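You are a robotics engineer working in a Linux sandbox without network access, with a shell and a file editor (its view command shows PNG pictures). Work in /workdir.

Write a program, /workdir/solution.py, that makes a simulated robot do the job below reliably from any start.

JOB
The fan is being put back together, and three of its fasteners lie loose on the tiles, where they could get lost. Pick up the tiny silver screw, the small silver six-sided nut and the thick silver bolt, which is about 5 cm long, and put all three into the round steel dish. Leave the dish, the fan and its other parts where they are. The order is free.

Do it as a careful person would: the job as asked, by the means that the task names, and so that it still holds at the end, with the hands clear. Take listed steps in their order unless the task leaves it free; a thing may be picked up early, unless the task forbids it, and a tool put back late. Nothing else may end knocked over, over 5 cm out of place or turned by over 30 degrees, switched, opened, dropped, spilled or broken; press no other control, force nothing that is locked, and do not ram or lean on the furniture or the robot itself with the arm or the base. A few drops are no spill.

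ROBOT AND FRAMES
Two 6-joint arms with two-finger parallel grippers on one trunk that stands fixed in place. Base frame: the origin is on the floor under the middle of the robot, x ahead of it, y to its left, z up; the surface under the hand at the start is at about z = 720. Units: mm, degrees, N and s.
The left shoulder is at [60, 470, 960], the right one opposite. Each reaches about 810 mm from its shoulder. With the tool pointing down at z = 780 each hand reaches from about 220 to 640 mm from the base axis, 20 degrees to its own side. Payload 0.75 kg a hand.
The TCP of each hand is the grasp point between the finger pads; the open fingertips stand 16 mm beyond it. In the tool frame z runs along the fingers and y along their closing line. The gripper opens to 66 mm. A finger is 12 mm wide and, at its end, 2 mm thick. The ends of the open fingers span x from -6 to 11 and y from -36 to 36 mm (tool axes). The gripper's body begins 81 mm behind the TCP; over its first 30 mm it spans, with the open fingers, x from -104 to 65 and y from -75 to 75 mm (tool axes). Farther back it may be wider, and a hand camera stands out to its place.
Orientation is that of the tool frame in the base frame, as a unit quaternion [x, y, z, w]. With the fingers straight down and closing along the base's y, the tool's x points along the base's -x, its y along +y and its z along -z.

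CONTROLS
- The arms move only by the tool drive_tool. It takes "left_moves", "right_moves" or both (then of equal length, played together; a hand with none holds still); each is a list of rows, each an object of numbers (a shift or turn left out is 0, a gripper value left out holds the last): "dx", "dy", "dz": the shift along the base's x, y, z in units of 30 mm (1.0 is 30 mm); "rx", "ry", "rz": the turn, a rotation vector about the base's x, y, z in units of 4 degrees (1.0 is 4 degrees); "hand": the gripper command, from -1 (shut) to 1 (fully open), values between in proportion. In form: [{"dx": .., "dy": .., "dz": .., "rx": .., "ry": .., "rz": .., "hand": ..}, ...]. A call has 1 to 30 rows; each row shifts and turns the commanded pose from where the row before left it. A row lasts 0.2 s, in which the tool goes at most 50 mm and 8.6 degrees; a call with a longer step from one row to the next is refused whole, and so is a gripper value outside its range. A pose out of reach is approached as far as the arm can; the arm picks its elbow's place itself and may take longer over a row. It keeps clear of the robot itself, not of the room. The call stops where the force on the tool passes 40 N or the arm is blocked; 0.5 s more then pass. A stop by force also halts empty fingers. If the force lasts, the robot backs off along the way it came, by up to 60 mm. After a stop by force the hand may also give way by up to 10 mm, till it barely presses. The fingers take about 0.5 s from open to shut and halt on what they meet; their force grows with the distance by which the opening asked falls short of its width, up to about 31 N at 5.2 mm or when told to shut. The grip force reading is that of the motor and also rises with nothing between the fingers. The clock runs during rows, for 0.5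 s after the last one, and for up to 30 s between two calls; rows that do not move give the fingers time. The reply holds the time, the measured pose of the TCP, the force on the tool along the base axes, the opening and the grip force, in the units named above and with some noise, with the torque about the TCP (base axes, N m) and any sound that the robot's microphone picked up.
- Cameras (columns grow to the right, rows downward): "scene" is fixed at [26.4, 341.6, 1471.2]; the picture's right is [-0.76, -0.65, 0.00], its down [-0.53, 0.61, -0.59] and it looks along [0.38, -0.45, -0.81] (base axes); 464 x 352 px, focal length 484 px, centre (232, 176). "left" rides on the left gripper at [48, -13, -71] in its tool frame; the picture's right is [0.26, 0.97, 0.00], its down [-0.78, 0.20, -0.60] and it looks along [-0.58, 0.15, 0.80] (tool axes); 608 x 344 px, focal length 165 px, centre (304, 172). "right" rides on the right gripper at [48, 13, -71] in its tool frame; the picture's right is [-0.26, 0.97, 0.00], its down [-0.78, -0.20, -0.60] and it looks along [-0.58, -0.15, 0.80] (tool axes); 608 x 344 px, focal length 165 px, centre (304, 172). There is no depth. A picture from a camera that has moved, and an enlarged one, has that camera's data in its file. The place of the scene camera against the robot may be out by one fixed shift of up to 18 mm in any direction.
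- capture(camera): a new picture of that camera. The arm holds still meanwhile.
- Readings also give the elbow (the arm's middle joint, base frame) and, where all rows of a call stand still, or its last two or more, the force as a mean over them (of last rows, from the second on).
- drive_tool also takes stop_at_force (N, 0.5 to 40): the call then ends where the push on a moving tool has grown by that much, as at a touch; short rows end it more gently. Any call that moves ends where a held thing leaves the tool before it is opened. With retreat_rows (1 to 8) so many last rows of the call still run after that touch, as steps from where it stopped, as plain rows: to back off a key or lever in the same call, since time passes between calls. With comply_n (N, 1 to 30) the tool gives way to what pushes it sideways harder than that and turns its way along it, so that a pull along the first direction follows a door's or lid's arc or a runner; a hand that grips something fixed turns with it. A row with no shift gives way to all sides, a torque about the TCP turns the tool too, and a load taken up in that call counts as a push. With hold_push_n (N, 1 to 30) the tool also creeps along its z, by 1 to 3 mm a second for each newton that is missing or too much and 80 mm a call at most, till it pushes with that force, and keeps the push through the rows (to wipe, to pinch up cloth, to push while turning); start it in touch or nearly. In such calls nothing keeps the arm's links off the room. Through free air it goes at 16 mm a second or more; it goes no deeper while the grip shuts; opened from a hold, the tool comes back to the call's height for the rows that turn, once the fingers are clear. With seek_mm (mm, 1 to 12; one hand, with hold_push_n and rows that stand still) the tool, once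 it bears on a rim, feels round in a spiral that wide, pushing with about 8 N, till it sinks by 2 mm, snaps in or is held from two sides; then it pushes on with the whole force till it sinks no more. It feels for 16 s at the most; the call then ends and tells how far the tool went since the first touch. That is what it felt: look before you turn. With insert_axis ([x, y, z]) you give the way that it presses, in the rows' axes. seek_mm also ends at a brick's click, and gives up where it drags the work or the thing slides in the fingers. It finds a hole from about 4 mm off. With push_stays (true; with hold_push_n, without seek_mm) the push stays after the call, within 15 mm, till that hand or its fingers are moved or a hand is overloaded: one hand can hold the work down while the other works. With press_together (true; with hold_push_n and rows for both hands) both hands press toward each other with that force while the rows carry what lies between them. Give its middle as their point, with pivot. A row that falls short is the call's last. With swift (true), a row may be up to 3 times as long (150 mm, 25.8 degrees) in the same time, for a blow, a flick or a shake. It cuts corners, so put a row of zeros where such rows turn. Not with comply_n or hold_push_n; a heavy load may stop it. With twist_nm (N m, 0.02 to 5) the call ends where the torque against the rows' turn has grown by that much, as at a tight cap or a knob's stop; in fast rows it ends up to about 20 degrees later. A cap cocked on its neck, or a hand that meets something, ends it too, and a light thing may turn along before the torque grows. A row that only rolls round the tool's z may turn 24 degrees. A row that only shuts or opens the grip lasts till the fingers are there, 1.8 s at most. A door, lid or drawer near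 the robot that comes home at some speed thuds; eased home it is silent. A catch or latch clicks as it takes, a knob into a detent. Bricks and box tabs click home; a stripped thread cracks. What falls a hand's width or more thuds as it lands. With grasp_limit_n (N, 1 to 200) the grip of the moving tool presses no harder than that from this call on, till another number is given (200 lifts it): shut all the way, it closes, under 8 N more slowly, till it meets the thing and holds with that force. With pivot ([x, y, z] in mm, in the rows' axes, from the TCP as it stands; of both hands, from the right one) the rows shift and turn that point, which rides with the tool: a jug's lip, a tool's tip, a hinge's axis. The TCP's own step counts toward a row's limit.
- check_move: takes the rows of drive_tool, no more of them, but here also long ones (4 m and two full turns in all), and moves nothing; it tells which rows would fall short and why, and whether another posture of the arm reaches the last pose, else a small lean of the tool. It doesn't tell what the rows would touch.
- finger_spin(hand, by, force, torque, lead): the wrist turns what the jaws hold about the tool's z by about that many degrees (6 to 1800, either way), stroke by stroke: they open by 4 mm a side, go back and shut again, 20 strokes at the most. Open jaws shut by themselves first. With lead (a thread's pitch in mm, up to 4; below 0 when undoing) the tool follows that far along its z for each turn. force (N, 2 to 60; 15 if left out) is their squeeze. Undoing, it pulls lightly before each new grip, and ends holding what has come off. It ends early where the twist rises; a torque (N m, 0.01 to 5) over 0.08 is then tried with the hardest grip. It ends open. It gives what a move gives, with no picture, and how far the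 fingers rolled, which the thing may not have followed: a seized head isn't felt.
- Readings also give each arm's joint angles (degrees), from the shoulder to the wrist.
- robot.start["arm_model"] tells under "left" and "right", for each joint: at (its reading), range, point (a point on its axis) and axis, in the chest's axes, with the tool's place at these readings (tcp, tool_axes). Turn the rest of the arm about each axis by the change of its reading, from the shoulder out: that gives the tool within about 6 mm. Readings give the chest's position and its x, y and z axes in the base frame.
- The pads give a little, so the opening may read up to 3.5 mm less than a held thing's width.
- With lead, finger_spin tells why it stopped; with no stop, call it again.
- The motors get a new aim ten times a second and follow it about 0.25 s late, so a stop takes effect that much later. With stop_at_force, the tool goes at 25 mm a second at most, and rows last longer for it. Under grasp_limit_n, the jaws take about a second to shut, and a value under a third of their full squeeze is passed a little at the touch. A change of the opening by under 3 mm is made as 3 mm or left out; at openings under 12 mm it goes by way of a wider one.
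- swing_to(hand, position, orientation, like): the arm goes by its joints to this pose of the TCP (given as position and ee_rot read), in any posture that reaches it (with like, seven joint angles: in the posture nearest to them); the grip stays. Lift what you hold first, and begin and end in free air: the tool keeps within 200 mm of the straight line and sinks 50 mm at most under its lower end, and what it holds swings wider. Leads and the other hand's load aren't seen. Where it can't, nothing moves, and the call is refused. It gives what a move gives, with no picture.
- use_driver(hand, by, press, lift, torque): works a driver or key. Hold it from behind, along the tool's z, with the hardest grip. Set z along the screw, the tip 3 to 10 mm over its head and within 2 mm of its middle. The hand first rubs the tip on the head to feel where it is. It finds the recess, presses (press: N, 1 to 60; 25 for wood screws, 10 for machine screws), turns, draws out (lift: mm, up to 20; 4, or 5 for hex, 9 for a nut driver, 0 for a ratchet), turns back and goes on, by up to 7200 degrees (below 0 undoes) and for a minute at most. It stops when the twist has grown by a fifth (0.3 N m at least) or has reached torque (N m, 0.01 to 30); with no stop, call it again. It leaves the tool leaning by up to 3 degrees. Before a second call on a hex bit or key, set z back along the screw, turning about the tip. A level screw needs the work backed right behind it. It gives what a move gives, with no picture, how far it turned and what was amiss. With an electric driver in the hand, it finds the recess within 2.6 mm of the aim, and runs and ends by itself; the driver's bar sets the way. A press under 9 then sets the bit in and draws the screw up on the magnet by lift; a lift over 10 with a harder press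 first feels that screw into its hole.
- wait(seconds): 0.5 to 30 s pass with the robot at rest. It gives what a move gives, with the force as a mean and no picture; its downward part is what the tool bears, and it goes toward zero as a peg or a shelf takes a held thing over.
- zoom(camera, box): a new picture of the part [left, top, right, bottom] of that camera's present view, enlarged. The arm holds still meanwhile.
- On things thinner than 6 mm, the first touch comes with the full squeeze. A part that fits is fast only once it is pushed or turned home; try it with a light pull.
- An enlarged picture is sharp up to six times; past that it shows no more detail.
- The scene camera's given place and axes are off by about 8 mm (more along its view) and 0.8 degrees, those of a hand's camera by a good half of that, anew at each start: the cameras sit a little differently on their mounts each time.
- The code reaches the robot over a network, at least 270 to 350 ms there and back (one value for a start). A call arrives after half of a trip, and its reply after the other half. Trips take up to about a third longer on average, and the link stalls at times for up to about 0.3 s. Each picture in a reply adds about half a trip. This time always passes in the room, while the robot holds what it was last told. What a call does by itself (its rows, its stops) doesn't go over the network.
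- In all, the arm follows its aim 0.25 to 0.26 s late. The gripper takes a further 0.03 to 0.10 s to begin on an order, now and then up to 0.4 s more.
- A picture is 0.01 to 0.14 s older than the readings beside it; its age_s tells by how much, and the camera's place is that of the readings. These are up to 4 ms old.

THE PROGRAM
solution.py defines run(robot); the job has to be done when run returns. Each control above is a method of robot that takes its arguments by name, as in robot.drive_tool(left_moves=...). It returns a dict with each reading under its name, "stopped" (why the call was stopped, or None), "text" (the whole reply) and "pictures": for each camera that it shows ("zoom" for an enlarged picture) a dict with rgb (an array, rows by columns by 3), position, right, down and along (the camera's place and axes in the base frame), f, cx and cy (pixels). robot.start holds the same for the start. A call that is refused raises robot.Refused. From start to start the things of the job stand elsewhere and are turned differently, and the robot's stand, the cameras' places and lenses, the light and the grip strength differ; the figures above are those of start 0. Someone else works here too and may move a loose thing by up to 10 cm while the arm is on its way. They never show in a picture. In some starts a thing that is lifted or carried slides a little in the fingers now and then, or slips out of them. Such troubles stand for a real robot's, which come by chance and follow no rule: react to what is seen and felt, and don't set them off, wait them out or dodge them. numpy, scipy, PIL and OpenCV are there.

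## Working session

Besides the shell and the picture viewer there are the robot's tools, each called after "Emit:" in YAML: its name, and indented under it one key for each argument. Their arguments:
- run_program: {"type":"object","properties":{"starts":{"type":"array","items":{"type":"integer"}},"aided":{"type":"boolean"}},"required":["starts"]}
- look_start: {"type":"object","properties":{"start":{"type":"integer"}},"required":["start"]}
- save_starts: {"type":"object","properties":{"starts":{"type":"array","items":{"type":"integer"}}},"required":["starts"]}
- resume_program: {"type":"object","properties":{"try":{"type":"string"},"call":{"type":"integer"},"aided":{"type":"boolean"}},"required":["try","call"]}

Start 0 reads:
time: 0.0
left_position: [363.9, 206.6, 1030.0]
left_ee_rot: [0.001, 1.0, 0.004, -0.004]
left_ft_force: [1.0, -0.3, -0.4]
left_ft_torque: [-0.03, -0.01, 0.02]
left_finger_gap: 66.0
left_grip_force: 0.0
left_joint angles: [41.0, 8.9, 0.0, 84.5, 0.0, 87.4, 40.8]
left_elbow: [140.0, 400.9, 1247.1]
right_position: [340.5, -95.6, 995.5]
right_ee_rot: [0.0, 1.0, -0.005, -0.004]
right_ft_force: [-0.3, -0.2, 0.3]
right_ft_torque: [-0.07, 0.0, 0.0]
right_finger_gap: 66.0
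right_grip_force: 0.0
right_joint angles: [53.2, 22.8, 0.0, 70.7, 0.0, 87.3, 53.1]
right_elbow: [163.0, -332.8, 1213.2]
chest position: [0.1, 0.1, 959.9]
chest axes: [[1.0, -0.0002, 0.0], [0.0002, 1.0, 0.0], [0.0, 0.0, 1.0]]
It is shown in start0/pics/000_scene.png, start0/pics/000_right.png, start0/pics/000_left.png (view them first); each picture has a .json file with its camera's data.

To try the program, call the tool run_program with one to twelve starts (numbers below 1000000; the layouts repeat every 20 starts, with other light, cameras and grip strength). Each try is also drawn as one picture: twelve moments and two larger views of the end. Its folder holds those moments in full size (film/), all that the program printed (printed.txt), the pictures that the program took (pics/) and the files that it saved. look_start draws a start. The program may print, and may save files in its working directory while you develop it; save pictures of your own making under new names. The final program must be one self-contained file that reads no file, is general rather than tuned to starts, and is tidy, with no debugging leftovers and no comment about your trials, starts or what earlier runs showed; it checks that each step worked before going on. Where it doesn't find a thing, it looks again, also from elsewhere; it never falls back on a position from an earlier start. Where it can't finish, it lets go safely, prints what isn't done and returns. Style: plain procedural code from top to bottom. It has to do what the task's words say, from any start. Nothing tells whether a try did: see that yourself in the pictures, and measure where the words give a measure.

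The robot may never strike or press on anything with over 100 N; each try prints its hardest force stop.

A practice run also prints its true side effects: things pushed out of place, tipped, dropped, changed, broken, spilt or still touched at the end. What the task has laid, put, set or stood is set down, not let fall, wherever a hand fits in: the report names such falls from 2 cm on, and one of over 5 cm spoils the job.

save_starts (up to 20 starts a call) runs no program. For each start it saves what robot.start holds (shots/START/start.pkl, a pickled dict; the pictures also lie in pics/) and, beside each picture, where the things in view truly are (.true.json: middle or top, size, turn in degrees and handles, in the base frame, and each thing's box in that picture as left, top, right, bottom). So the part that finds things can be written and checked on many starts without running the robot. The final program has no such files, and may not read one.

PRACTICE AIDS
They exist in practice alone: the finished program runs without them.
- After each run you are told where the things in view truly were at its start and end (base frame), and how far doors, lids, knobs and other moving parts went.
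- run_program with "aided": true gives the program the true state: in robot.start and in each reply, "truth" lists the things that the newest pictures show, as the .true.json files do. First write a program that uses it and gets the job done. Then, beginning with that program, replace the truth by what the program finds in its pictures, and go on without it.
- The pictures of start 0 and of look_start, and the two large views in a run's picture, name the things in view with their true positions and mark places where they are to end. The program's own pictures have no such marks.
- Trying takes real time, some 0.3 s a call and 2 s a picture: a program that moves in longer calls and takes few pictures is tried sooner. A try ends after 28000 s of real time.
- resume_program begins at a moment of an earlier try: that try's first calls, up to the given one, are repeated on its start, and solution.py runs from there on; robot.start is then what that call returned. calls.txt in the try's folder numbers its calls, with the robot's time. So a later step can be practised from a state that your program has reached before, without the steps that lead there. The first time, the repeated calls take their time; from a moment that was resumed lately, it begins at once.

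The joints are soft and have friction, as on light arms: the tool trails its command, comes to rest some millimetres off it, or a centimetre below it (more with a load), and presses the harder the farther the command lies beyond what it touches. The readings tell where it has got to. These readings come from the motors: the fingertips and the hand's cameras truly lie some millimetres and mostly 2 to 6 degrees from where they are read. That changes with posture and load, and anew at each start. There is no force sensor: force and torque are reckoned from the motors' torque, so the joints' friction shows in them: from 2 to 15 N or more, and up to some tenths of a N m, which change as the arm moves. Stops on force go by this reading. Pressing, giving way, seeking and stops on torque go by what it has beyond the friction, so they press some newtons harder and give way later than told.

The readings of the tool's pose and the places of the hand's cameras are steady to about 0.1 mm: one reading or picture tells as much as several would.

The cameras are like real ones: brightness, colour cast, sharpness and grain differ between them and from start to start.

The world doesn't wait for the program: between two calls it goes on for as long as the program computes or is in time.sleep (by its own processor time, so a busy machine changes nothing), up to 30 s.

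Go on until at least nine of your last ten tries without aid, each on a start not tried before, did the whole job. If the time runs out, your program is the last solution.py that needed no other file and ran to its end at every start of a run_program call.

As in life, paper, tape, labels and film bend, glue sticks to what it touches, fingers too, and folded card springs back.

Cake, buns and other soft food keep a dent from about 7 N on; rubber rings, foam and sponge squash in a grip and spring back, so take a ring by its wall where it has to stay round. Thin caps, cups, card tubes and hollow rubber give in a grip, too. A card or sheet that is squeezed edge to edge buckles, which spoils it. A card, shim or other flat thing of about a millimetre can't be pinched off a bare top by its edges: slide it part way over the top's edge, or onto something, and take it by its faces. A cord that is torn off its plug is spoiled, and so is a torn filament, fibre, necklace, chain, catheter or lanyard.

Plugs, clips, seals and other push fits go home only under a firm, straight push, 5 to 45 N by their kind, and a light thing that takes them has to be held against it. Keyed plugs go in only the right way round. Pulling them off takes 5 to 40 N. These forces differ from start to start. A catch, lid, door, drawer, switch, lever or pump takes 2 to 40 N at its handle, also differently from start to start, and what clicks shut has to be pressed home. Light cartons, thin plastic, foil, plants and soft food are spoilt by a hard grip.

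```bash
cd /workdir; ls -laR . | head -50; cat start0/pics/*.json; nproc; free -g; python3 -c "import numpy, scipy, cv2, PIL; print(numpy.__version__, scipy.__version__, cv2.__version__, PIL.__version__)"; python3 --version; pip list 2>/dev/null
```

```text
.:
total 16
drwxr-xr-x  4 agent agent 4096 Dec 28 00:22 .
drwxr-xr-x 22 root  root  4096 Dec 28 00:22 ..
drwxr-xr-x  2 agent agent 4096 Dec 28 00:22 pics
drwxr-xr-x  3 agent agent 4096 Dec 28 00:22 start0

./pics:
total 8
drwxr-xr-x 2 agent agent 4096 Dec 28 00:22 .
drwxr-xr-x 4 agent agent 4096 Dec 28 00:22 ..

./start0:
total 12
drwxr-xr-x 3 agent agent 4096 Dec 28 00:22 .
drwxr-xr-x 4 agent agent 4096 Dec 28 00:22 ..
drwxr-xr-x 2 agent agent 4096 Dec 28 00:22 pics

./start0/pics:
total 840
drwxr-xr-x 2 agent agent   4096 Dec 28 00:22 .
drwxr-xr-x 3 agent agent   4096 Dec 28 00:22 ..
-rw-r--r-- 1 agent agent    196 Jan  1  1970 000_left.json
-rw-r--r-- 1 agent agent 289612 Jan  1  1970 000_left.png
-rw-r--r-- 1 agent agent    193 Jan  1  1970 000_right.json
-rw-r--r-- 1 agent agent 298390 Jan  1  1970 000_right.png
-rw-r--r-- 1 agent agent    195 Jan  1  1970 000_scene.json
-rw-r--r-- 1 agent agent 246359 Jan  1  1970 000_scene.png
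{"position": [316.8, 192.8, 1100.8], "right": [-0.2543, 0.9671, 0.0127], "down": [0.7812, 0.1977, 0.5922], "along": [0.5702, 0.1605, -0.8057], "f": 164.7, "cx": 304.0, "cy": 172.0, "age_s": 0.045}{"position": [292.0, -82.0, 1065.6], "right": [0.2554, 0.9668, -0.0109], "down": [0.78, -0.1995, 0.5931], "along": [0.5713, -0.16, -0.805], "f": 164.7, "cx": 304.0, "cy": 172.0, "age_s": 0.051}{"position": [26.4, 341.6, 1471.2], "right": [-0.7597, -0.6503, 0.0], "down": [-0.5256, 0.614, -0.5889], "along": [0.3829, -0.4474, -0.8082], "f": 483.6, "cx": 232.0, "cy": 176.0, "age_s": 0.066}2
               total        used        free      shared  buff/cache   available
Mem:               3           0           3           0           0           3
Swap:              0           0           0
2.3.5 1.16.1 4.12.0 12.3.0
Python 3.13.15
```

View /workdir/start0/pics/000_scene.png

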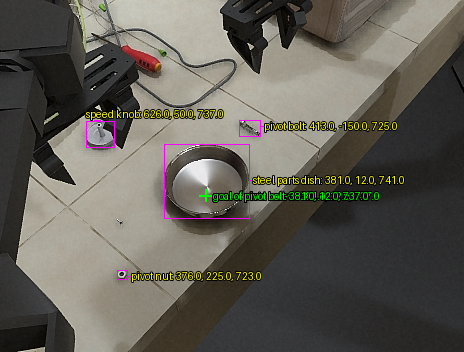

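View /workdir/start0/pics/000_right.png

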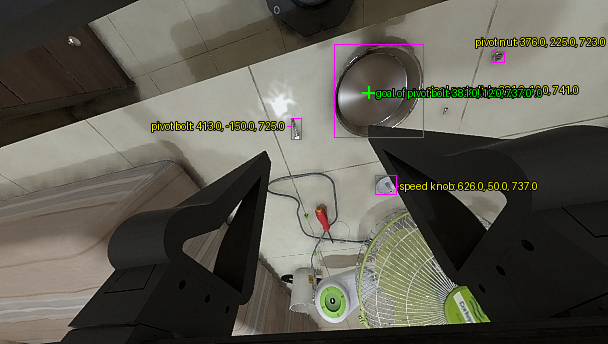

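View /workdir/start0/pics/000_left.png

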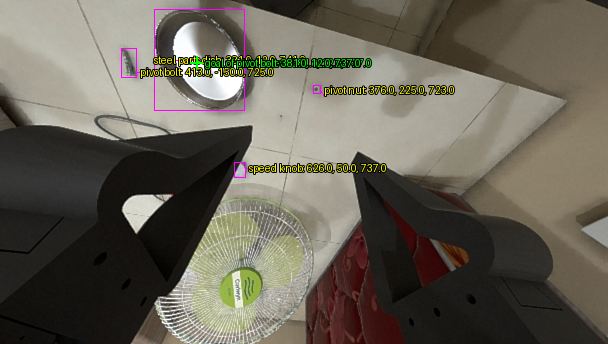

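Emit:
save_starts:
  starts: [0,1,2,3,4,5,6,7,8,9,10,11,12,13,14,15,16,17,18,19]

```text
shots/0: start.pkl, pics/000_scene.true.json, pics/000_right.true.json, pics/000_left.true.json
shots/1: start.pkl, pics/000_scene.true.json, pics/000_right.true.json, pics/000_left.true.json
shots/2: start.pkl, pics/000_scene.true.json, pics/000_right.true.json, pics/000_left.true.json
shots/3: start.pkl, pics/000_scene.true.json, pics/000_right.true.json, pics/000_left.true.json
shots/4: start.pkl, pics/000_scene.true.json, pics/000_right.true.json, pics/000_left.true.json
shots/5: start.pkl, pics/000_scene.true.json, pics/000_right.true.json, pics/000_left.true.json
shots/6: start.pkl, pics/000_scene.true.json, pics/000_right.true.json, pics/000_left.true.json
shots/7: start.pkl, pics/000_scene.true.json, pics/000_right.true.json, pics/000_left.true.json
shots/8: start.pkl, pics/000_scene.true.json, pics/000_right.true.json, pics/000_left.true.json
shots/9: start.pkl, pics/000_scene.true.json, pics/000_right.true.json, pics/000_left.true.json
shots/10: start.pkl, pics/000_scene.true.json, pics/000_right.true.json, pics/000_left.true.json
shots/11: start.pkl, pics/000_scene.true.json, pics/000_right.true.json, pics/000_left.true.json
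shots/12: start.pkl, pics/000_scene.true.json, pics/000_right.true.json, pics/000_left.true.json
shots/13: start.pkl, pics/000_scene.true.json, pics/000_right.true.json, pics/000_left.true.json
shots/14: start.pkl, pics/000_scene.true.json, pics/000_right.true.json, pics/000_left.true.json
shots/15: start.pkl, pics/000_scene.true.json, pics/000_right.true.json, pics/000_left.true.json
shots/16: start.pkl, pics/000_scene.true.json, pics/000_right.true.json, pics/000_left.true.json
shots/17: start.pkl, pics/000_scene.true.json, pics/000_right.true.json, pics/000_left.true.json
shots/18: start.pkl, pics/000_scene.true.json, pics/000_right.true.json, pics/000_left.true.json
shots/19: start.pkl, pics/000_scene.true.json, pics/000_right.true.json, pics/000_left.true.json
```

```bash
cd /workdir; ls shots/0 shots/0/pics; for f in shots/0/pics/*.true.json; do echo $f; cat $f; echo; done; python3 -c "
import pickle
d=pickle.load(open('shots/0/start.pkl','rb'))
for k,v in d.items():
    if k=='pictures':
        for c,p in v.items(): print(c,{a:(b if a!='rgb' else b.shape) for a,b in p.items()})
    else: print(k,repr(v))
"
```

```text
shots/0:
pics
start.pkl

shots/0/pics:
000_left.json
000_left.png
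000_left.true.json
000_right.json
000_right.png
000_right.true.json
000_scene.json
000_scene.png
000_scene.true.json
shots/0/pics/000_left.true.json
{"time_s": 0.0, "things": [{"name": "steel parts dish", "centre": [381.0, 12.0, 741.0], "size": [150.0, 146.0, 42.0], "yaw": -136.0, "tilt": 0, "foot_top_z": [720.0, 762.0], "box": [154, 9, 244, 110]}, {"name": "pivot nut", "centre": [376.0, 225.0, 723.0], "size": [15.0, 13.0, 6.0], "yaw": -20.0, "tilt": 0, "foot_top_z": [720.0, 726.0], "box": [313, 85, 320, 93]}, {"name": "pivot bolt", "centre": [413.0, -150.0, 725.0], "size": [15.0, 13.0, 46.0], "yaw": -90.0, "tilt": 94, "foot_top_z": [717.0, 733.0], "box": [121, 48, 136, 77]}, {"name": "speed knob", "centre": [626.0, 50.0, 737.0], "size": [62.0, 62.0, 35.0], "yaw": -50.0, "tilt": 180, "foot_top_z": [720.0, 755.0], "handles": [[626.0, 50.0, 727.0]], "box": [234, 162, 245, 177]}]}
shots/0/pics/000_right.true.json
{"time_s": 0.0, "things": [{"name": "steel parts dish", "centre": [381.0, 12.0, 741.0], "size": [150.0, 146.0, 42.0], "yaw": -136.0, "tilt": 0, "foot_top_z": [720.0, 762.0], "box": [334, 44, 423, 137]}, {"name": "pivot nut", "centre": [376.0, 225.0, 723.0], "size": [15.0, 13.0, 6.0], "yaw": -20.0, "tilt": 0, "foot_top_z": [720.0, 726.0], "box": [491, 51, 504, 62]}, {"name": "pivot bolt", "centre": [413.0, -150.0, 725.0], "size": [15.0, 13.0, 46.0], "yaw": -90.0, "tilt": 94, "foot_top_z": [717.0, 733.0], "box": [291, 118, 301, 139]}, {"name": "speed knob", "centre": [626.0, 50.0, 737.0], "size": [62.0, 62.0, 35.0], "yaw": -50.0, "tilt": 180, "foot_top_z": [720.0, 755.0], "handles": [[626.0, 50.0, 727.0]], "box": [375, 175, 396, 194]}]}
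shots/0/pics/000_scene.true.json
{"time_s": 0.0, "things": [{"name": "steel parts dish", "centre": [381.0, 12.0, 741.0], "size": [150.0, 146.0, 42.0], "yaw": -136.0, "tilt": 0, "foot_top_z": [720.0, 762.0], "box": [164, 144, 249, 218]}, {"name": "pivot nut", "centre": [376.0, 225.0, 723.0], "size": [15.0, 13.0, 6.0], "yaw": -20.0, "tilt": 0, "foot_top_z": [720.0, 726.0], "box": [117, 270, 127, 279]}, {"name": "pivot bolt", "centre": [413.0, -150.0, 725.0], "size": [15.0, 13.0, 46.0], "yaw": -90.0, "tilt": 94, "foot_top_z": [717.0, 733.0], "box": [239, 120, 260, 136]}, {"name": "speed knob", "centre": [626.0, 50.0, 737.0], "size": [62.0, 62.0, 35.0], "yaw": -50.0, "tilt": 180, "foot_top_z": [720.0, 755.0], "handles": [[626.0, 50.0, 727.0]], "box": [86, 121, 114, 147]}]}
stopped None
text 'time: 0.0\nleft_position: [363.9, 206.6, 1030.0]\nleft_ee_rot: [0.001, 1.0, 0.004, -0.004]\nleft_ft_force: [1.0, -0.3, -0.4]\nleft_ft_torque: [-0.03, -0.01, 0.02]\nleft_finger_gap: 66.0\nleft_grip_force: 0.0\nleft_joint angles: [41.0, 8.9, 0.0, 84.5, 0.0, 87.4, 40.8]\nleft_elbow: [140.0, 400.9, 1247.1]\nright_position: [340.5, -95.6, 995.5]\nright_ee_rot: [0.0, 1.0, -0.005, -0.004]\nright_ft_force: [-0.3, -0.2, 0.3]\nright_ft_torque: [-0.07, 0.0, 0.0]\nright_finger_gap: 66.0\nright_grip_force: 0.0\nright_joint angles: [53.2, 22.8, 0.0, 70.7, 0.0, 87.3, 53.1]\nright_elbow: [163.0, -332.8, 1213.2]\nchest position: [0.1, 0.1, 959.9]\nchest axes: [[1.0, -0.0002, 0.0], [0.0002, 1.0, 0.0], [0.0, 0.0, 1.0]]'
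time 0.0
left_position [363.9, 206.6, 1030.0]
left_ee_rot [0.001, 1.0, 0.004, -0.004]
left_ft_force [1.0, -0.3, -0.4]
left_ft_torque [-0.03, -0.01, 0.02]
left_finger_gap 66.0
left_grip_force 0.0
left_joint angles [41.0, 8.9, 0.0, 84.5, 0.0, 87.4, 40.8]
left_elbow [140.0, 400.9, 1247.1]
right_position [340.5, -95.6, 995.5]
right_ee_rot [0.0, 1.0, -0.005, -0.004]
right_ft_force [-0.3, -0.2, 0.3]
right_ft_torque [-0.07, 0.0, 0.0]
right_finger_gap 66.0
right_grip_force 0.0
right_joint angles [53.2, 22.8, 0.0, 70.7, 0.0, 87.3, 53.1]
right_elbow [163.0, -332.8, 1213.2]
chest position [0.1, 0.1, 959.9]
chest axes [[1.0, -0.0002, 0.0], [0.0002, 1.0, 0.0], [0.0, 0.0, 1.0]]
scene {'position': array([  26.4,  341.6, 1471.2]), 'right': array([-0.7597, -0.6503,  0.    ]), 'down': array([-0.5256,  0.614 , -0.5889]), 'along': array([ 0.3829, -0.4474, -0.8082]), 'f': 483.6, 'cx': 232.0, 'cy': 176.0, 'age_s': 0.066, 'rgb': (352, 464, 3)}
right {'position': array([ 292. ,  -82. , 1065.6]), 'right': array([ 0.2554,  0.9668, -0.0109]), 'down': array([ 0.78  , -0.1995,  0.5931]), 'along': array([ 0.5713, -0.16  , -0.805 ]), 'f': 164.7, 'cx': 304.0, 'cy': 172.0, 'age_s': 0.051, 'rgb': (344, 608, 3)}
left {'position': array([ 316.8,  192.8, 1100.8]), 'right': array([-0.2543,  0.9671,  0.0127]), 'down': array([0.7812, 0.1977, 0.5922]), 'along': array([ 0.5702,  0.1605, -0.8057]), 'f': 164.7, 'cx': 304.0, 'cy': 172.0, 'age_s': 0.045, 'rgb': (344, 608, 3)}
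arm_model {'left': {'at': [40.95, 8.89, 0.0, 84.45, -0.04, 87.44, 40.82], 'range': [[-175.0, 175.0], [-104.0, 70.0], [0.0, 0.0], [2.0, 178.0], [-175.0, 175.0], [-105.0, 126.0], [-175.0, 175.0]], 'point': [[60.0, 470.0, -48.0], [60.0, 470.0, 0.0], [60.0, 470.0, 0.0], [139.4, 401.1, 287.2], [290.2, 270.2, 275.6], [365.6, 204.8, 269.7], [364.6, 205.8, 165.0]], 'axis': [[0.0, 0.0, -1.0], [0.6555, 0.7552, 0.0], [0.0, 0.0, 0.0], [0.6555, 0.7552, 0.0], [-0.754, 0.6543, 0.0582], [0.6555, 0.7552, 0.0008], [0.0098, -0.0095, 0.9999]], 'slides': [False, False, False, False, False, False, False], 'tcp': [363.7, 206.7, 70.0], 'tool_axes': [[-1.0, 0.0015, 0.009], [0.0016, 1.0, 0.0095], [-0.009, 0.0095, -0.9999]]}, 'right': {'at': [53.16, 22.82, 0.0, 70.65, 0.0, 87.3, 53.07], 'range': [[-175.0, 175.0], [-104.0, 70.0], [0.0, 0.0], [2.0, 178.0], [-175.0, 175.0], [-105.0, 126.0], [-175.0, 175.0]], 'point': [[60.0, -470.0, -48.1], [60.0, -470.0, 0.0], [60.0, -470.0, 0.0], [162.7, -332.9, 253.4], [282.4, -173.2, 241.3], [342.2, -93.3, 235.2], [341.4, -94.4, 130.5]], 'axis': [[0.0, 0.0, 1.0], [-0.8003, 0.5995, 0.0], [0.0, 0.0, 0.0], [-0.8003, 0.5995, 0.0], [0.5984, 0.7989, -0.0607], [-0.8003, 0.5995, 0.0001], [-0.0082, -0.0108, -0.9999]], 'slides': [False, False, False, False, False, False, False], 'tcp': [340.7, -95.4, 35.5], 'tool_axes': [[-1.0, -0.0007, 0.0074], [-0.0008, 0.9999, -0.0108], [-0.0074, -0.0108, -0.9999]]}}
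```

```bash
cd /workdir; mkdir -p v; cat > v/mont.py <<'E'
import pickle, json, glob, numpy as np, cv2
for s in range(20):
    d=pickle.load(open(f'shots/{s}/start.pkl','rb'))
    th={}
    for f in glob.glob(f'shots/{s}/pics/*.true.json'):
        for t in json.load(open(f))['things']: th[t['name']]=t
    print(s, d['left_position'], d['right_position'], d['chest position'], d['pictures']['scene']['position'],d['pictures']['scene']['f'],d['pictures']['left']['f'])
    for n,t in sorted(th.items()): print('    ',n,t['centre'],t['size'],t['yaw'],t['tilt'],t['foot_top_z'])
for k in range(0,20,4):
    ims=[]
    for s in range(k,k+4):
        d=pickle.load(open(f'shots/{s}/start.pkl','rb'))
        p=d['pictures']
        row=[p['scene']['rgb'][:344],p['left']['rgb'],p['right']['rgb']]
        ims.append(np.hstack(row))
    cv2.imwrite(f'v/m{k}.png',np.vstack(ims)[:,:,::-1])
E
python3 v/mont.py
```

```text
0 [363.9, 206.6, 1030.0] [340.5, -95.6, 995.5] [0.1, 0.1, 959.9] [  26.4  341.6 1471.2] 483.6 164.7
     pivot bolt [413.0, -150.0, 725.0] [15.0, 13.0, 46.0] -90.0 94 [717.0, 733.0]
     pivot nut [376.0, 225.0, 723.0] [15.0, 13.0, 6.0] -20.0 0 [720.0, 726.0]
     speed knob [626.0, 50.0, 737.0] [62.0, 62.0, 35.0] -50.0 180 [720.0, 755.0]
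     steel parts dish [381.0, 12.0, 741.0] [150.0, 146.0, 42.0] -136.0 0 [720.0, 762.0]
1 [348.9, 230.8, 1041.8] [277.4, -84.0, 1055.5] [0.1, 0.1, 960.1] [ 655.8 -178.7 1490.9] 483.6 164.7
     pivot bolt [413.0, -150.0, 725.0] [15.0, 13.0, 46.0] -90.0 94 [717.0, 733.0]
     pivot nut [464.0, 184.0, 723.0] [15.0, 13.0, 6.0] 173.0 0 [720.0, 726.0]
     steel parts dish [372.0, -25.0, 741.0] [150.0, 146.0, 42.0] 85.0 0 [720.0, 762.0]
2 [301.8, 186.5, 1078.5] [342.8, -87.2, 970.4] [0.1, 0.1, 959.9] [ 944.6  -37.9 1410.8] 438.8 164.7
     cross-head screwdriver [725.0, -144.0, 733.0] [31.0, 31.0, 218.0] 93.0 93 [712.0, 754.0]Traceback (most recent call last):
  File "/workdir/v/mont.py", line 8, in <module>
    for n,t in sorted(th.items()): print('    ',n,t['centre'],t['size'],t['yaw'],t['tilt'],t['foot_top_z'])
                                                              ~^^^^^^^^
KeyError: 'size'
```

```bash
cd /workdir; sed -i "s/print('    ',n,t\['centre'\].*/print('    ',n,*[t.get(k) for k in ('centre','size','yaw','tilt')], *[ (k,t[k]) for k in t if k not in ('name','centre','size','yaw','tilt','box','foot_top_z','handles')])/" v/mont.py; python3 v/mont.py
```

```text
0 [363.9, 206.6, 1030.0] [340.5, -95.6, 995.5] [0.1, 0.1, 959.9] [  26.4  341.6 1471.2] 483.6 164.7
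     pivot bolt [413.0, -150.0, 725.0] [15.0, 13.0, 46.0] -90.0 94
     pivot nut [376.0, 225.0, 723.0] [15.0, 13.0, 6.0] -20.0 0
     speed knob [626.0, 50.0, 737.0] [62.0, 62.0, 35.0] -50.0 180
     steel parts dish [381.0, 12.0, 741.0] [150.0, 146.0, 42.0] -136.0 0
1 [348.9, 230.8, 1041.8] [277.4, -84.0, 1055.5] [0.1, 0.1, 960.1] [ 655.8 -178.7 1490.9] 483.6 164.7
     pivot bolt [413.0, -150.0, 725.0] [15.0, 13.0, 46.0] -90.0 94
     pivot nut [464.0, 184.0, 723.0] [15.0, 13.0, 6.0] 173.0 0
     steel parts dish [372.0, -25.0, 741.0] [150.0, 146.0, 42.0] 85.0 0
2 [301.8, 186.5, 1078.5] [342.8, -87.2, 970.4] [0.1, 0.1, 959.9] [ 944.6  -37.9 1410.8] 438.8 164.7
     cross-head screwdriver [725.0, -144.0, 733.0] [31.0, 31.0, 218.0] 93.0 93
     mains cord [700.0, -180.0, 731.0] None None None ('corners', [[966.0, -248.0, 830.0], [844.0, -41.0, 729.0], [511.0, -108.0, 723.0], [507.0, -276.0, 723.0]]) ('top_z', 831.0)
     pivot bolt [363.0, -150.0, 725.0] [15.0, 13.0, 46.0] -90.0 94
     pivot nut [529.0, 360.0, 723.0] [15.0, 13.0, 6.0] 6.0 0
     speed knob [576.0, 50.0, 737.0] [62.0, 62.0, 35.0] -50.0 180
     steel parts dish [310.0, -10.0, 741.0] [150.0, 146.0, 42.0] -108.0 0
3 [356.0, 219.2, 1013.1] [341.1, -94.6, 974.1] [-0.0, -0.1, 960.2] [ 617.4 -481.1 1300.9] 479.0 164.7
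     cross-head screwdriver [725.0, -144.0, 733.0] [31.0, 31.0, 218.0] 93.0 93
     front guard [793.0, 129.0, 930.0] [439.0, 448.0, 78.0] 18.0 39
     mains cord [700.0, -180.0, 731.0] None None None ('corners', [[966.0, -248.0, 830.0], [844.0, -41.0, 729.0], [511.0, -108.0, 723.0], [507.0, -276.0, 723.0]]) ('top_z', 831.0)
     pivot bolt [363.0, -150.0, 725.0] [15.0, 13.0, 46.0] -90.0 94
     pivot nut [451.0, 186.0, 723.0] [15.0, 13.0, 6.0] 98.0 0
     speed knob [576.0, 50.0, 737.0] [62.0, 62.0, 35.0] -50.0 180
     steel parts dish [317.0, -15.0, 741.0] [150.0, 146.0, 42.0] -10.0 0
4 [398.5, 282.8, 1011.4] [278.3, -83.4, 1058.2] [0.2, -0.0, 960.0] [ 735.6 -295.  1390.4] 483.6 164.7
     pivot bolt [413.0, -100.0, 725.0] [15.0, 13.0, 46.0] -90.0 94
     pivot nut [505.0, 237.0, 723.0] [15.0, 13.0, 6.0] -1.0 0
     speed knob [626.0, 100.0, 737.0] [62.0, 62.0, 35.0] -50.0 180
     steel parts dish [373.0, -6.0, 741.0] [150.0, 146.0, 42.0] -180.0 0
5 [408.0, 280.6, 1011.5] [348.6, -60.9, 1007.2] [0.0, 0.1, 960.1] [ 759.3 -548.3 1155.1] 477.6 164.7
     pivot bolt [413.0, -150.0, 725.0] [15.0, 13.0, 46.0] -90.0 94
     pivot nut [523.0, 314.0, 723.0] [15.0, 13.0, 6.0] -27.0 0
     speed knob [626.0, 50.0, 737.0] [62.0, 62.0, 35.0] -50.0 180
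     steel parts dish [422.0, 1.0, 741.0] [150.0, 146.0, 42.0] 82.0 0
6 [345.6, 235.9, 994.3] [285.3, -52.9, 1051.5] [-0.0, 0.1, 959.9] [ 931.2   81.7 1341. ] 468.4 164.7
     front guard [793.0, 129.0, 930.0] [439.0, 448.0, 78.0] 18.0 39
     pivot bolt [363.0, -150.0, 725.0] [15.0, 13.0, 46.0] -90.0 94
     pivot nut [395.0, 371.0, 723.0] [15.0, 13.0, 6.0] -30.0 0
     speed knob [576.0, 50.0, 737.0] [62.0, 62.0, 35.0] -50.0 180
     steel parts dish [353.0, -27.0, 741.0] [150.0, 146.0, 42.0] 158.0 0
7 [325.4, 141.2, 1058.2] [330.5, -127.7, 1045.7] [0.1, -0.2, 959.9] [ 868.9  172.4 1301.5] 445.4 164.7
     pivot bolt [413.0, -200.0, 725.0] [15.0, 13.0, 46.0] -90.0 94
     pivot nut [434.0, 168.0, 723.0] [15.0, 13.0, 6.0] 100.0 0
     steel parts dish [386.0, -75.0, 741.0] [150.0, 146.0, 42.0] 16.0 0
8 [311.9, 168.0, 1074.8] [340.5, -95.2, 1009.2] [-0.1, 0.1, 960.0] [ 773.9  -65.6 1478.4] 483.6 164.7
     pivot bolt [413.0, -200.0, 725.0] [15.0, 13.0, 46.0] -90.0 94
     pivot nut [449.0, 240.0, 723.0] [15.0, 13.0, 6.0] 27.0 0
     speed knob [626.0, 0.0, 737.0] [62.0, 62.0, 35.0] -50.0 180
     steel parts dish [366.0, -33.0, 741.0] [150.0, 146.0, 42.0] -101.0 0
9 [405.1, 302.7, 997.7] [289.0, -15.8, 1002.5] [-0.0, 0.1, 959.9] [ 853.4  157.  1370.6] 474.2 164.7
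     fan rotor [815.0, 178.0, 899.0] None None None ('moves', 'turns') ('axis', [0.6, -0.17, -0.78]) ('pivot', [813.0, 179.0, 902.0]) ('now', 0.0) ('shut_open', [0.0, 360.0])
     front guard [793.0, 179.0, 930.0] [439.0, 448.0, 78.0] 18.0 39
     pivot bolt [363.0, -100.0, 725.0] [15.0, 13.0, 46.0] -90.0 94
     pivot nut [435.0, 260.0, 723.0] [15.0, 13.0, 6.0] 129.0 0
     speed knob [576.0, 100.0, 737.0] [62.0, 62.0, 35.0] -50.0 180
     steel parts dish [377.0, 45.0, 741.0] [150.0, 146.0, 42.0] 123.0 0
10 [354.4, 222.1, 1055.7] [335.7, -113.4, 1009.5] [0.0, 0.1, 960.0] [ 706.2  -82.7 1531.9] 472.0 164.7
     cross-head screwdriver [725.0, -194.0, 733.0] [31.0, 31.0, 218.0] 93.0 93
     pivot bolt [363.0, -200.0, 725.0] [15.0, 13.0, 46.0] -90.0 94
     pivot nut [444.0, 262.0, 723.0] [15.0, 13.0, 6.0] -175.0 0
     speed knob [576.0, 0.0, 737.0] [62.0, 62.0, 35.0] -50.0 180
     steel parts dish [304.0, -21.0, 741.0] [150.0, 146.0, 42.0] 171.0 0
11 [403.0, 232.2, 1009.6] [326.8, -135.4, 1044.5] [0.1, 0.1, 960.0] [ 807.5  168.7 1322.4] 434.2 164.7
     fan rotor [815.0, 128.0, 899.0] None None None ('moves', 'turns') ('axis', [0.6, -0.17, -0.78]) ('pivot', [813.0, 129.0, 902.0]) ('now', 0.0) ('shut_open', [0.0, 360.0])
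     front guard [793.0, 129.0, 930.0] [439.0, 448.0, 78.0] 18.0 39
     pivot bolt [363.0, -150.0, 725.0] [15.0, 13.0, 46.0] -90.0 94
     pivot nut [354.0, 141.0, 723.0] [15.0, 13.0, 6.0] -3.0 0
     speed knob [576.0, 50.0, 737.0] [62.0, 62.0, 35.0] -50.0 180
     steel parts dish [315.0, -27.0, 741.0] [150.0, 146.0, 42.0] 76.0 0
12 [314.5, 163.5, 1050.9] [380.0, -173.6, 988.7] [-0.2, -0.1, 960.1] [ 958.2 -126.6 1264.9] 474.4 164.7
     cross-head screwdriver [725.0, -194.0, 733.0] [31.0, 31.0, 218.0] 93.0 93
     mains cord [700.0, -230.0, 731.0] None None None ('corners', [[966.0, -298.0, 830.0], [844.0, -91.0, 729.0], [511.0, -158.0, 723.0], [507.0, -326.0, 723.0]]) ('top_z', 831.0)
     pivot bolt [363.0, -200.0, 725.0] [15.0, 13.0, 46.0] -90.0 94
     pivot nut [518.0, 153.0, 723.0] [15.0, 13.0, 6.0] -79.0 0
     plate screw [405.0, 110.0, 722.0] [7.0, 7.0, 14.0] -90.0 81
     speed knob [576.0, 0.0, 737.0] [62.0, 62.0, 35.0] -50.0 180
     steel parts dish [324.0, -28.0, 741.0] [150.0, 146.0, 42.0] 31.0 0
13 [351.0, 228.2, 1046.6] [345.7, -76.0, 1021.2] [0.1, -0.0, 960.0] [ 653.4 -126.1 1484.9] 463.9 164.7
     cross-head screwdriver [725.0, -144.0, 733.0] [31.0, 31.0, 218.0] 93.0 93
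     pivot bolt [363.0, -150.0, 725.0] [15.0, 13.0, 46.0] -90.0 94
     pivot nut [314.0, 265.0, 723.0] [15.0, 13.0, 6.0] -73.0 0
     speed knob [576.0, 50.0, 737.0] [62.0, 62.0, 35.0] -50.0 180
     steel parts dish [314.0, 15.0, 741.0] [150.0, 146.0, 42.0] -148.0 0
14 [344.8, 236.2, 1042.8] [284.1, -58.5, 1073.9] [0.1, 0.1, 960.0] [ 920.1 -142.2 1258.7] 483.6 164.7
     pivot bolt [363.0, -150.0, 725.0] [15.0, 13.0, 46.0] -90.0 94
     pivot nut [398.0, 294.0, 723.0] [15.0, 13.0, 6.0] -117.0 0
     speed knob [576.0, 50.0, 737.0] [62.0, 62.0, 35.0] -50.0 180
     steel parts dish [365.0, 21.0, 741.0] [150.0, 146.0, 42.0] -14.0 0
15 [317.8, 155.9, 1048.9] [342.8, -87.1, 988.1] [0.1, 0.0, 960.0] [ 752.6 -102.4 1403.8] 463.1 164.7
     cross-head screwdriver [725.0, -144.0, 733.0] [31.0, 31.0, 218.0] 93.0 93
     mains cord [700.0, -180.0, 731.0] None None None ('corners', [[966.0, -248.0, 830.0], [844.0, -41.0, 729.0], [511.0, -108.0, 723.0], [507.0, -276.0, 723.0]]) ('top_z', 831.0)
     pivot bolt [363.0, -150.0, 725.0] [15.0, 13.0, 46.0] -90.0 94
     pivot nut [382.0, 127.0, 723.0] [15.0, 13.0, 6.0] -25.0 0
     steel parts dish [320.0, 4.0, 741.0] [150.0, 146.0, 42.0] -112.0 0
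16 [322.5, 146.7, 1048.5] [335.1, -114.1, 1026.9] [-0.0, -0.1, 959.9] [ 897.4 -208.5 1402.1] 483.6 164.7
     pivot bolt [413.0, -200.0, 725.0] [15.0, 13.0, 46.0] -90.0 94
     pivot nut [563.0, 190.0, 723.0] [15.0, 13.0, 6.0] -141.0 0
     speed knob [626.0, 0.0, 737.0] [62.0, 62.0, 35.0] -50.0 180
     steel parts dish [374.0, 3.0, 741.0] [150.0, 146.0, 42.0] 96.0 0
17 [358.6, 215.6, 1058.7] [346.7, -70.5, 993.4] [0.0, -0.0, 960.0] [ 729.6   49.6 1448.1] 455.9 164.7
     cross-head screwdriver [725.0, -144.0, 733.0] [31.0, 31.0, 218.0] 93.0 93
     front guard [793.0, 129.0, 930.0] [439.0, 448.0, 78.0] 18.0 39
     pivot bolt [363.0, -150.0, 725.0] [15.0, 13.0, 46.0] -90.0 94
     pivot nut [316.0, 278.0, 723.0] [15.0, 13.0, 6.0] -4.0 0
     speed knob [576.0, 50.0, 737.0] [62.0, 62.0, 35.0] -50.0 180
     steel parts dish [306.0, -20.0, 741.0] [150.0, 146.0, 42.0] -52.0 0
18 [400.0, 211.9, 990.6] [342.9, -86.7, 1012.7] [0.0, 0.0, 959.9] [ 755.8 -353.5 1295.6] 467.6 164.7
     cross-head screwdriver [725.0, -144.0, 733.0] [31.0, 31.0, 218.0] 93.0 93
     fan rotor [815.0, 128.0, 899.0] None None None ('moves', 'turns') ('axis', [0.6, -0.17, -0.78]) ('pivot', [813.0, 129.0, 902.0]) ('now', 0.0) ('shut_open', [0.0, 360.0])
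     front guard [793.0, 129.0, 930.0] [439.0, 448.0, 78.0] 18.0 39
     pivot bolt [363.0, -150.0, 725.0] [15.0, 13.0, 46.0] -90.0 94
     pivot nut [458.0, 163.0, 723.0] [15.0, 13.0, 6.0] -127.0 0
     speed knob [576.0, 50.0, 737.0] [62.0, 62.0, 35.0] -50.0 180
     steel parts dish [382.0, -3.0, 741.0] [150.0, 146.0, 42.0] 113.0 0
19 [436.9, 377.3, 1038.6] [288.0, -32.5, 1042.4] [0.0, -0.0, 960.0] [ 907.7   19.  1352.1] 450.9 164.7
     fan rotor [815.0, 178.0, 899.0] None None None ('moves', 'turns') ('axis', [0.6, -0.17, -0.78]) ('pivot', [813.0, 179.0, 902.0]) ('now', 0.0) ('shut_open', [0.0, 360.0])
     front guard [793.0, 179.0, 930.0] [439.0, 448.0, 78.0] 18.0 39
     pivot bolt [363.0, -100.0, 725.0] [15.0, 13.0, 46.0] -90.0 94
     pivot nut [480.0, 322.0, 723.0] [15.0, 13.0, 6.0] 168.0 0
     speed knob [576.0, 100.0, 737.0] [62.0, 62.0, 35.0] -50.0 180
     steel parts dish [330.0, 65.0, 741.0] [150.0, 146.0, 42.0] 17.0 0
```

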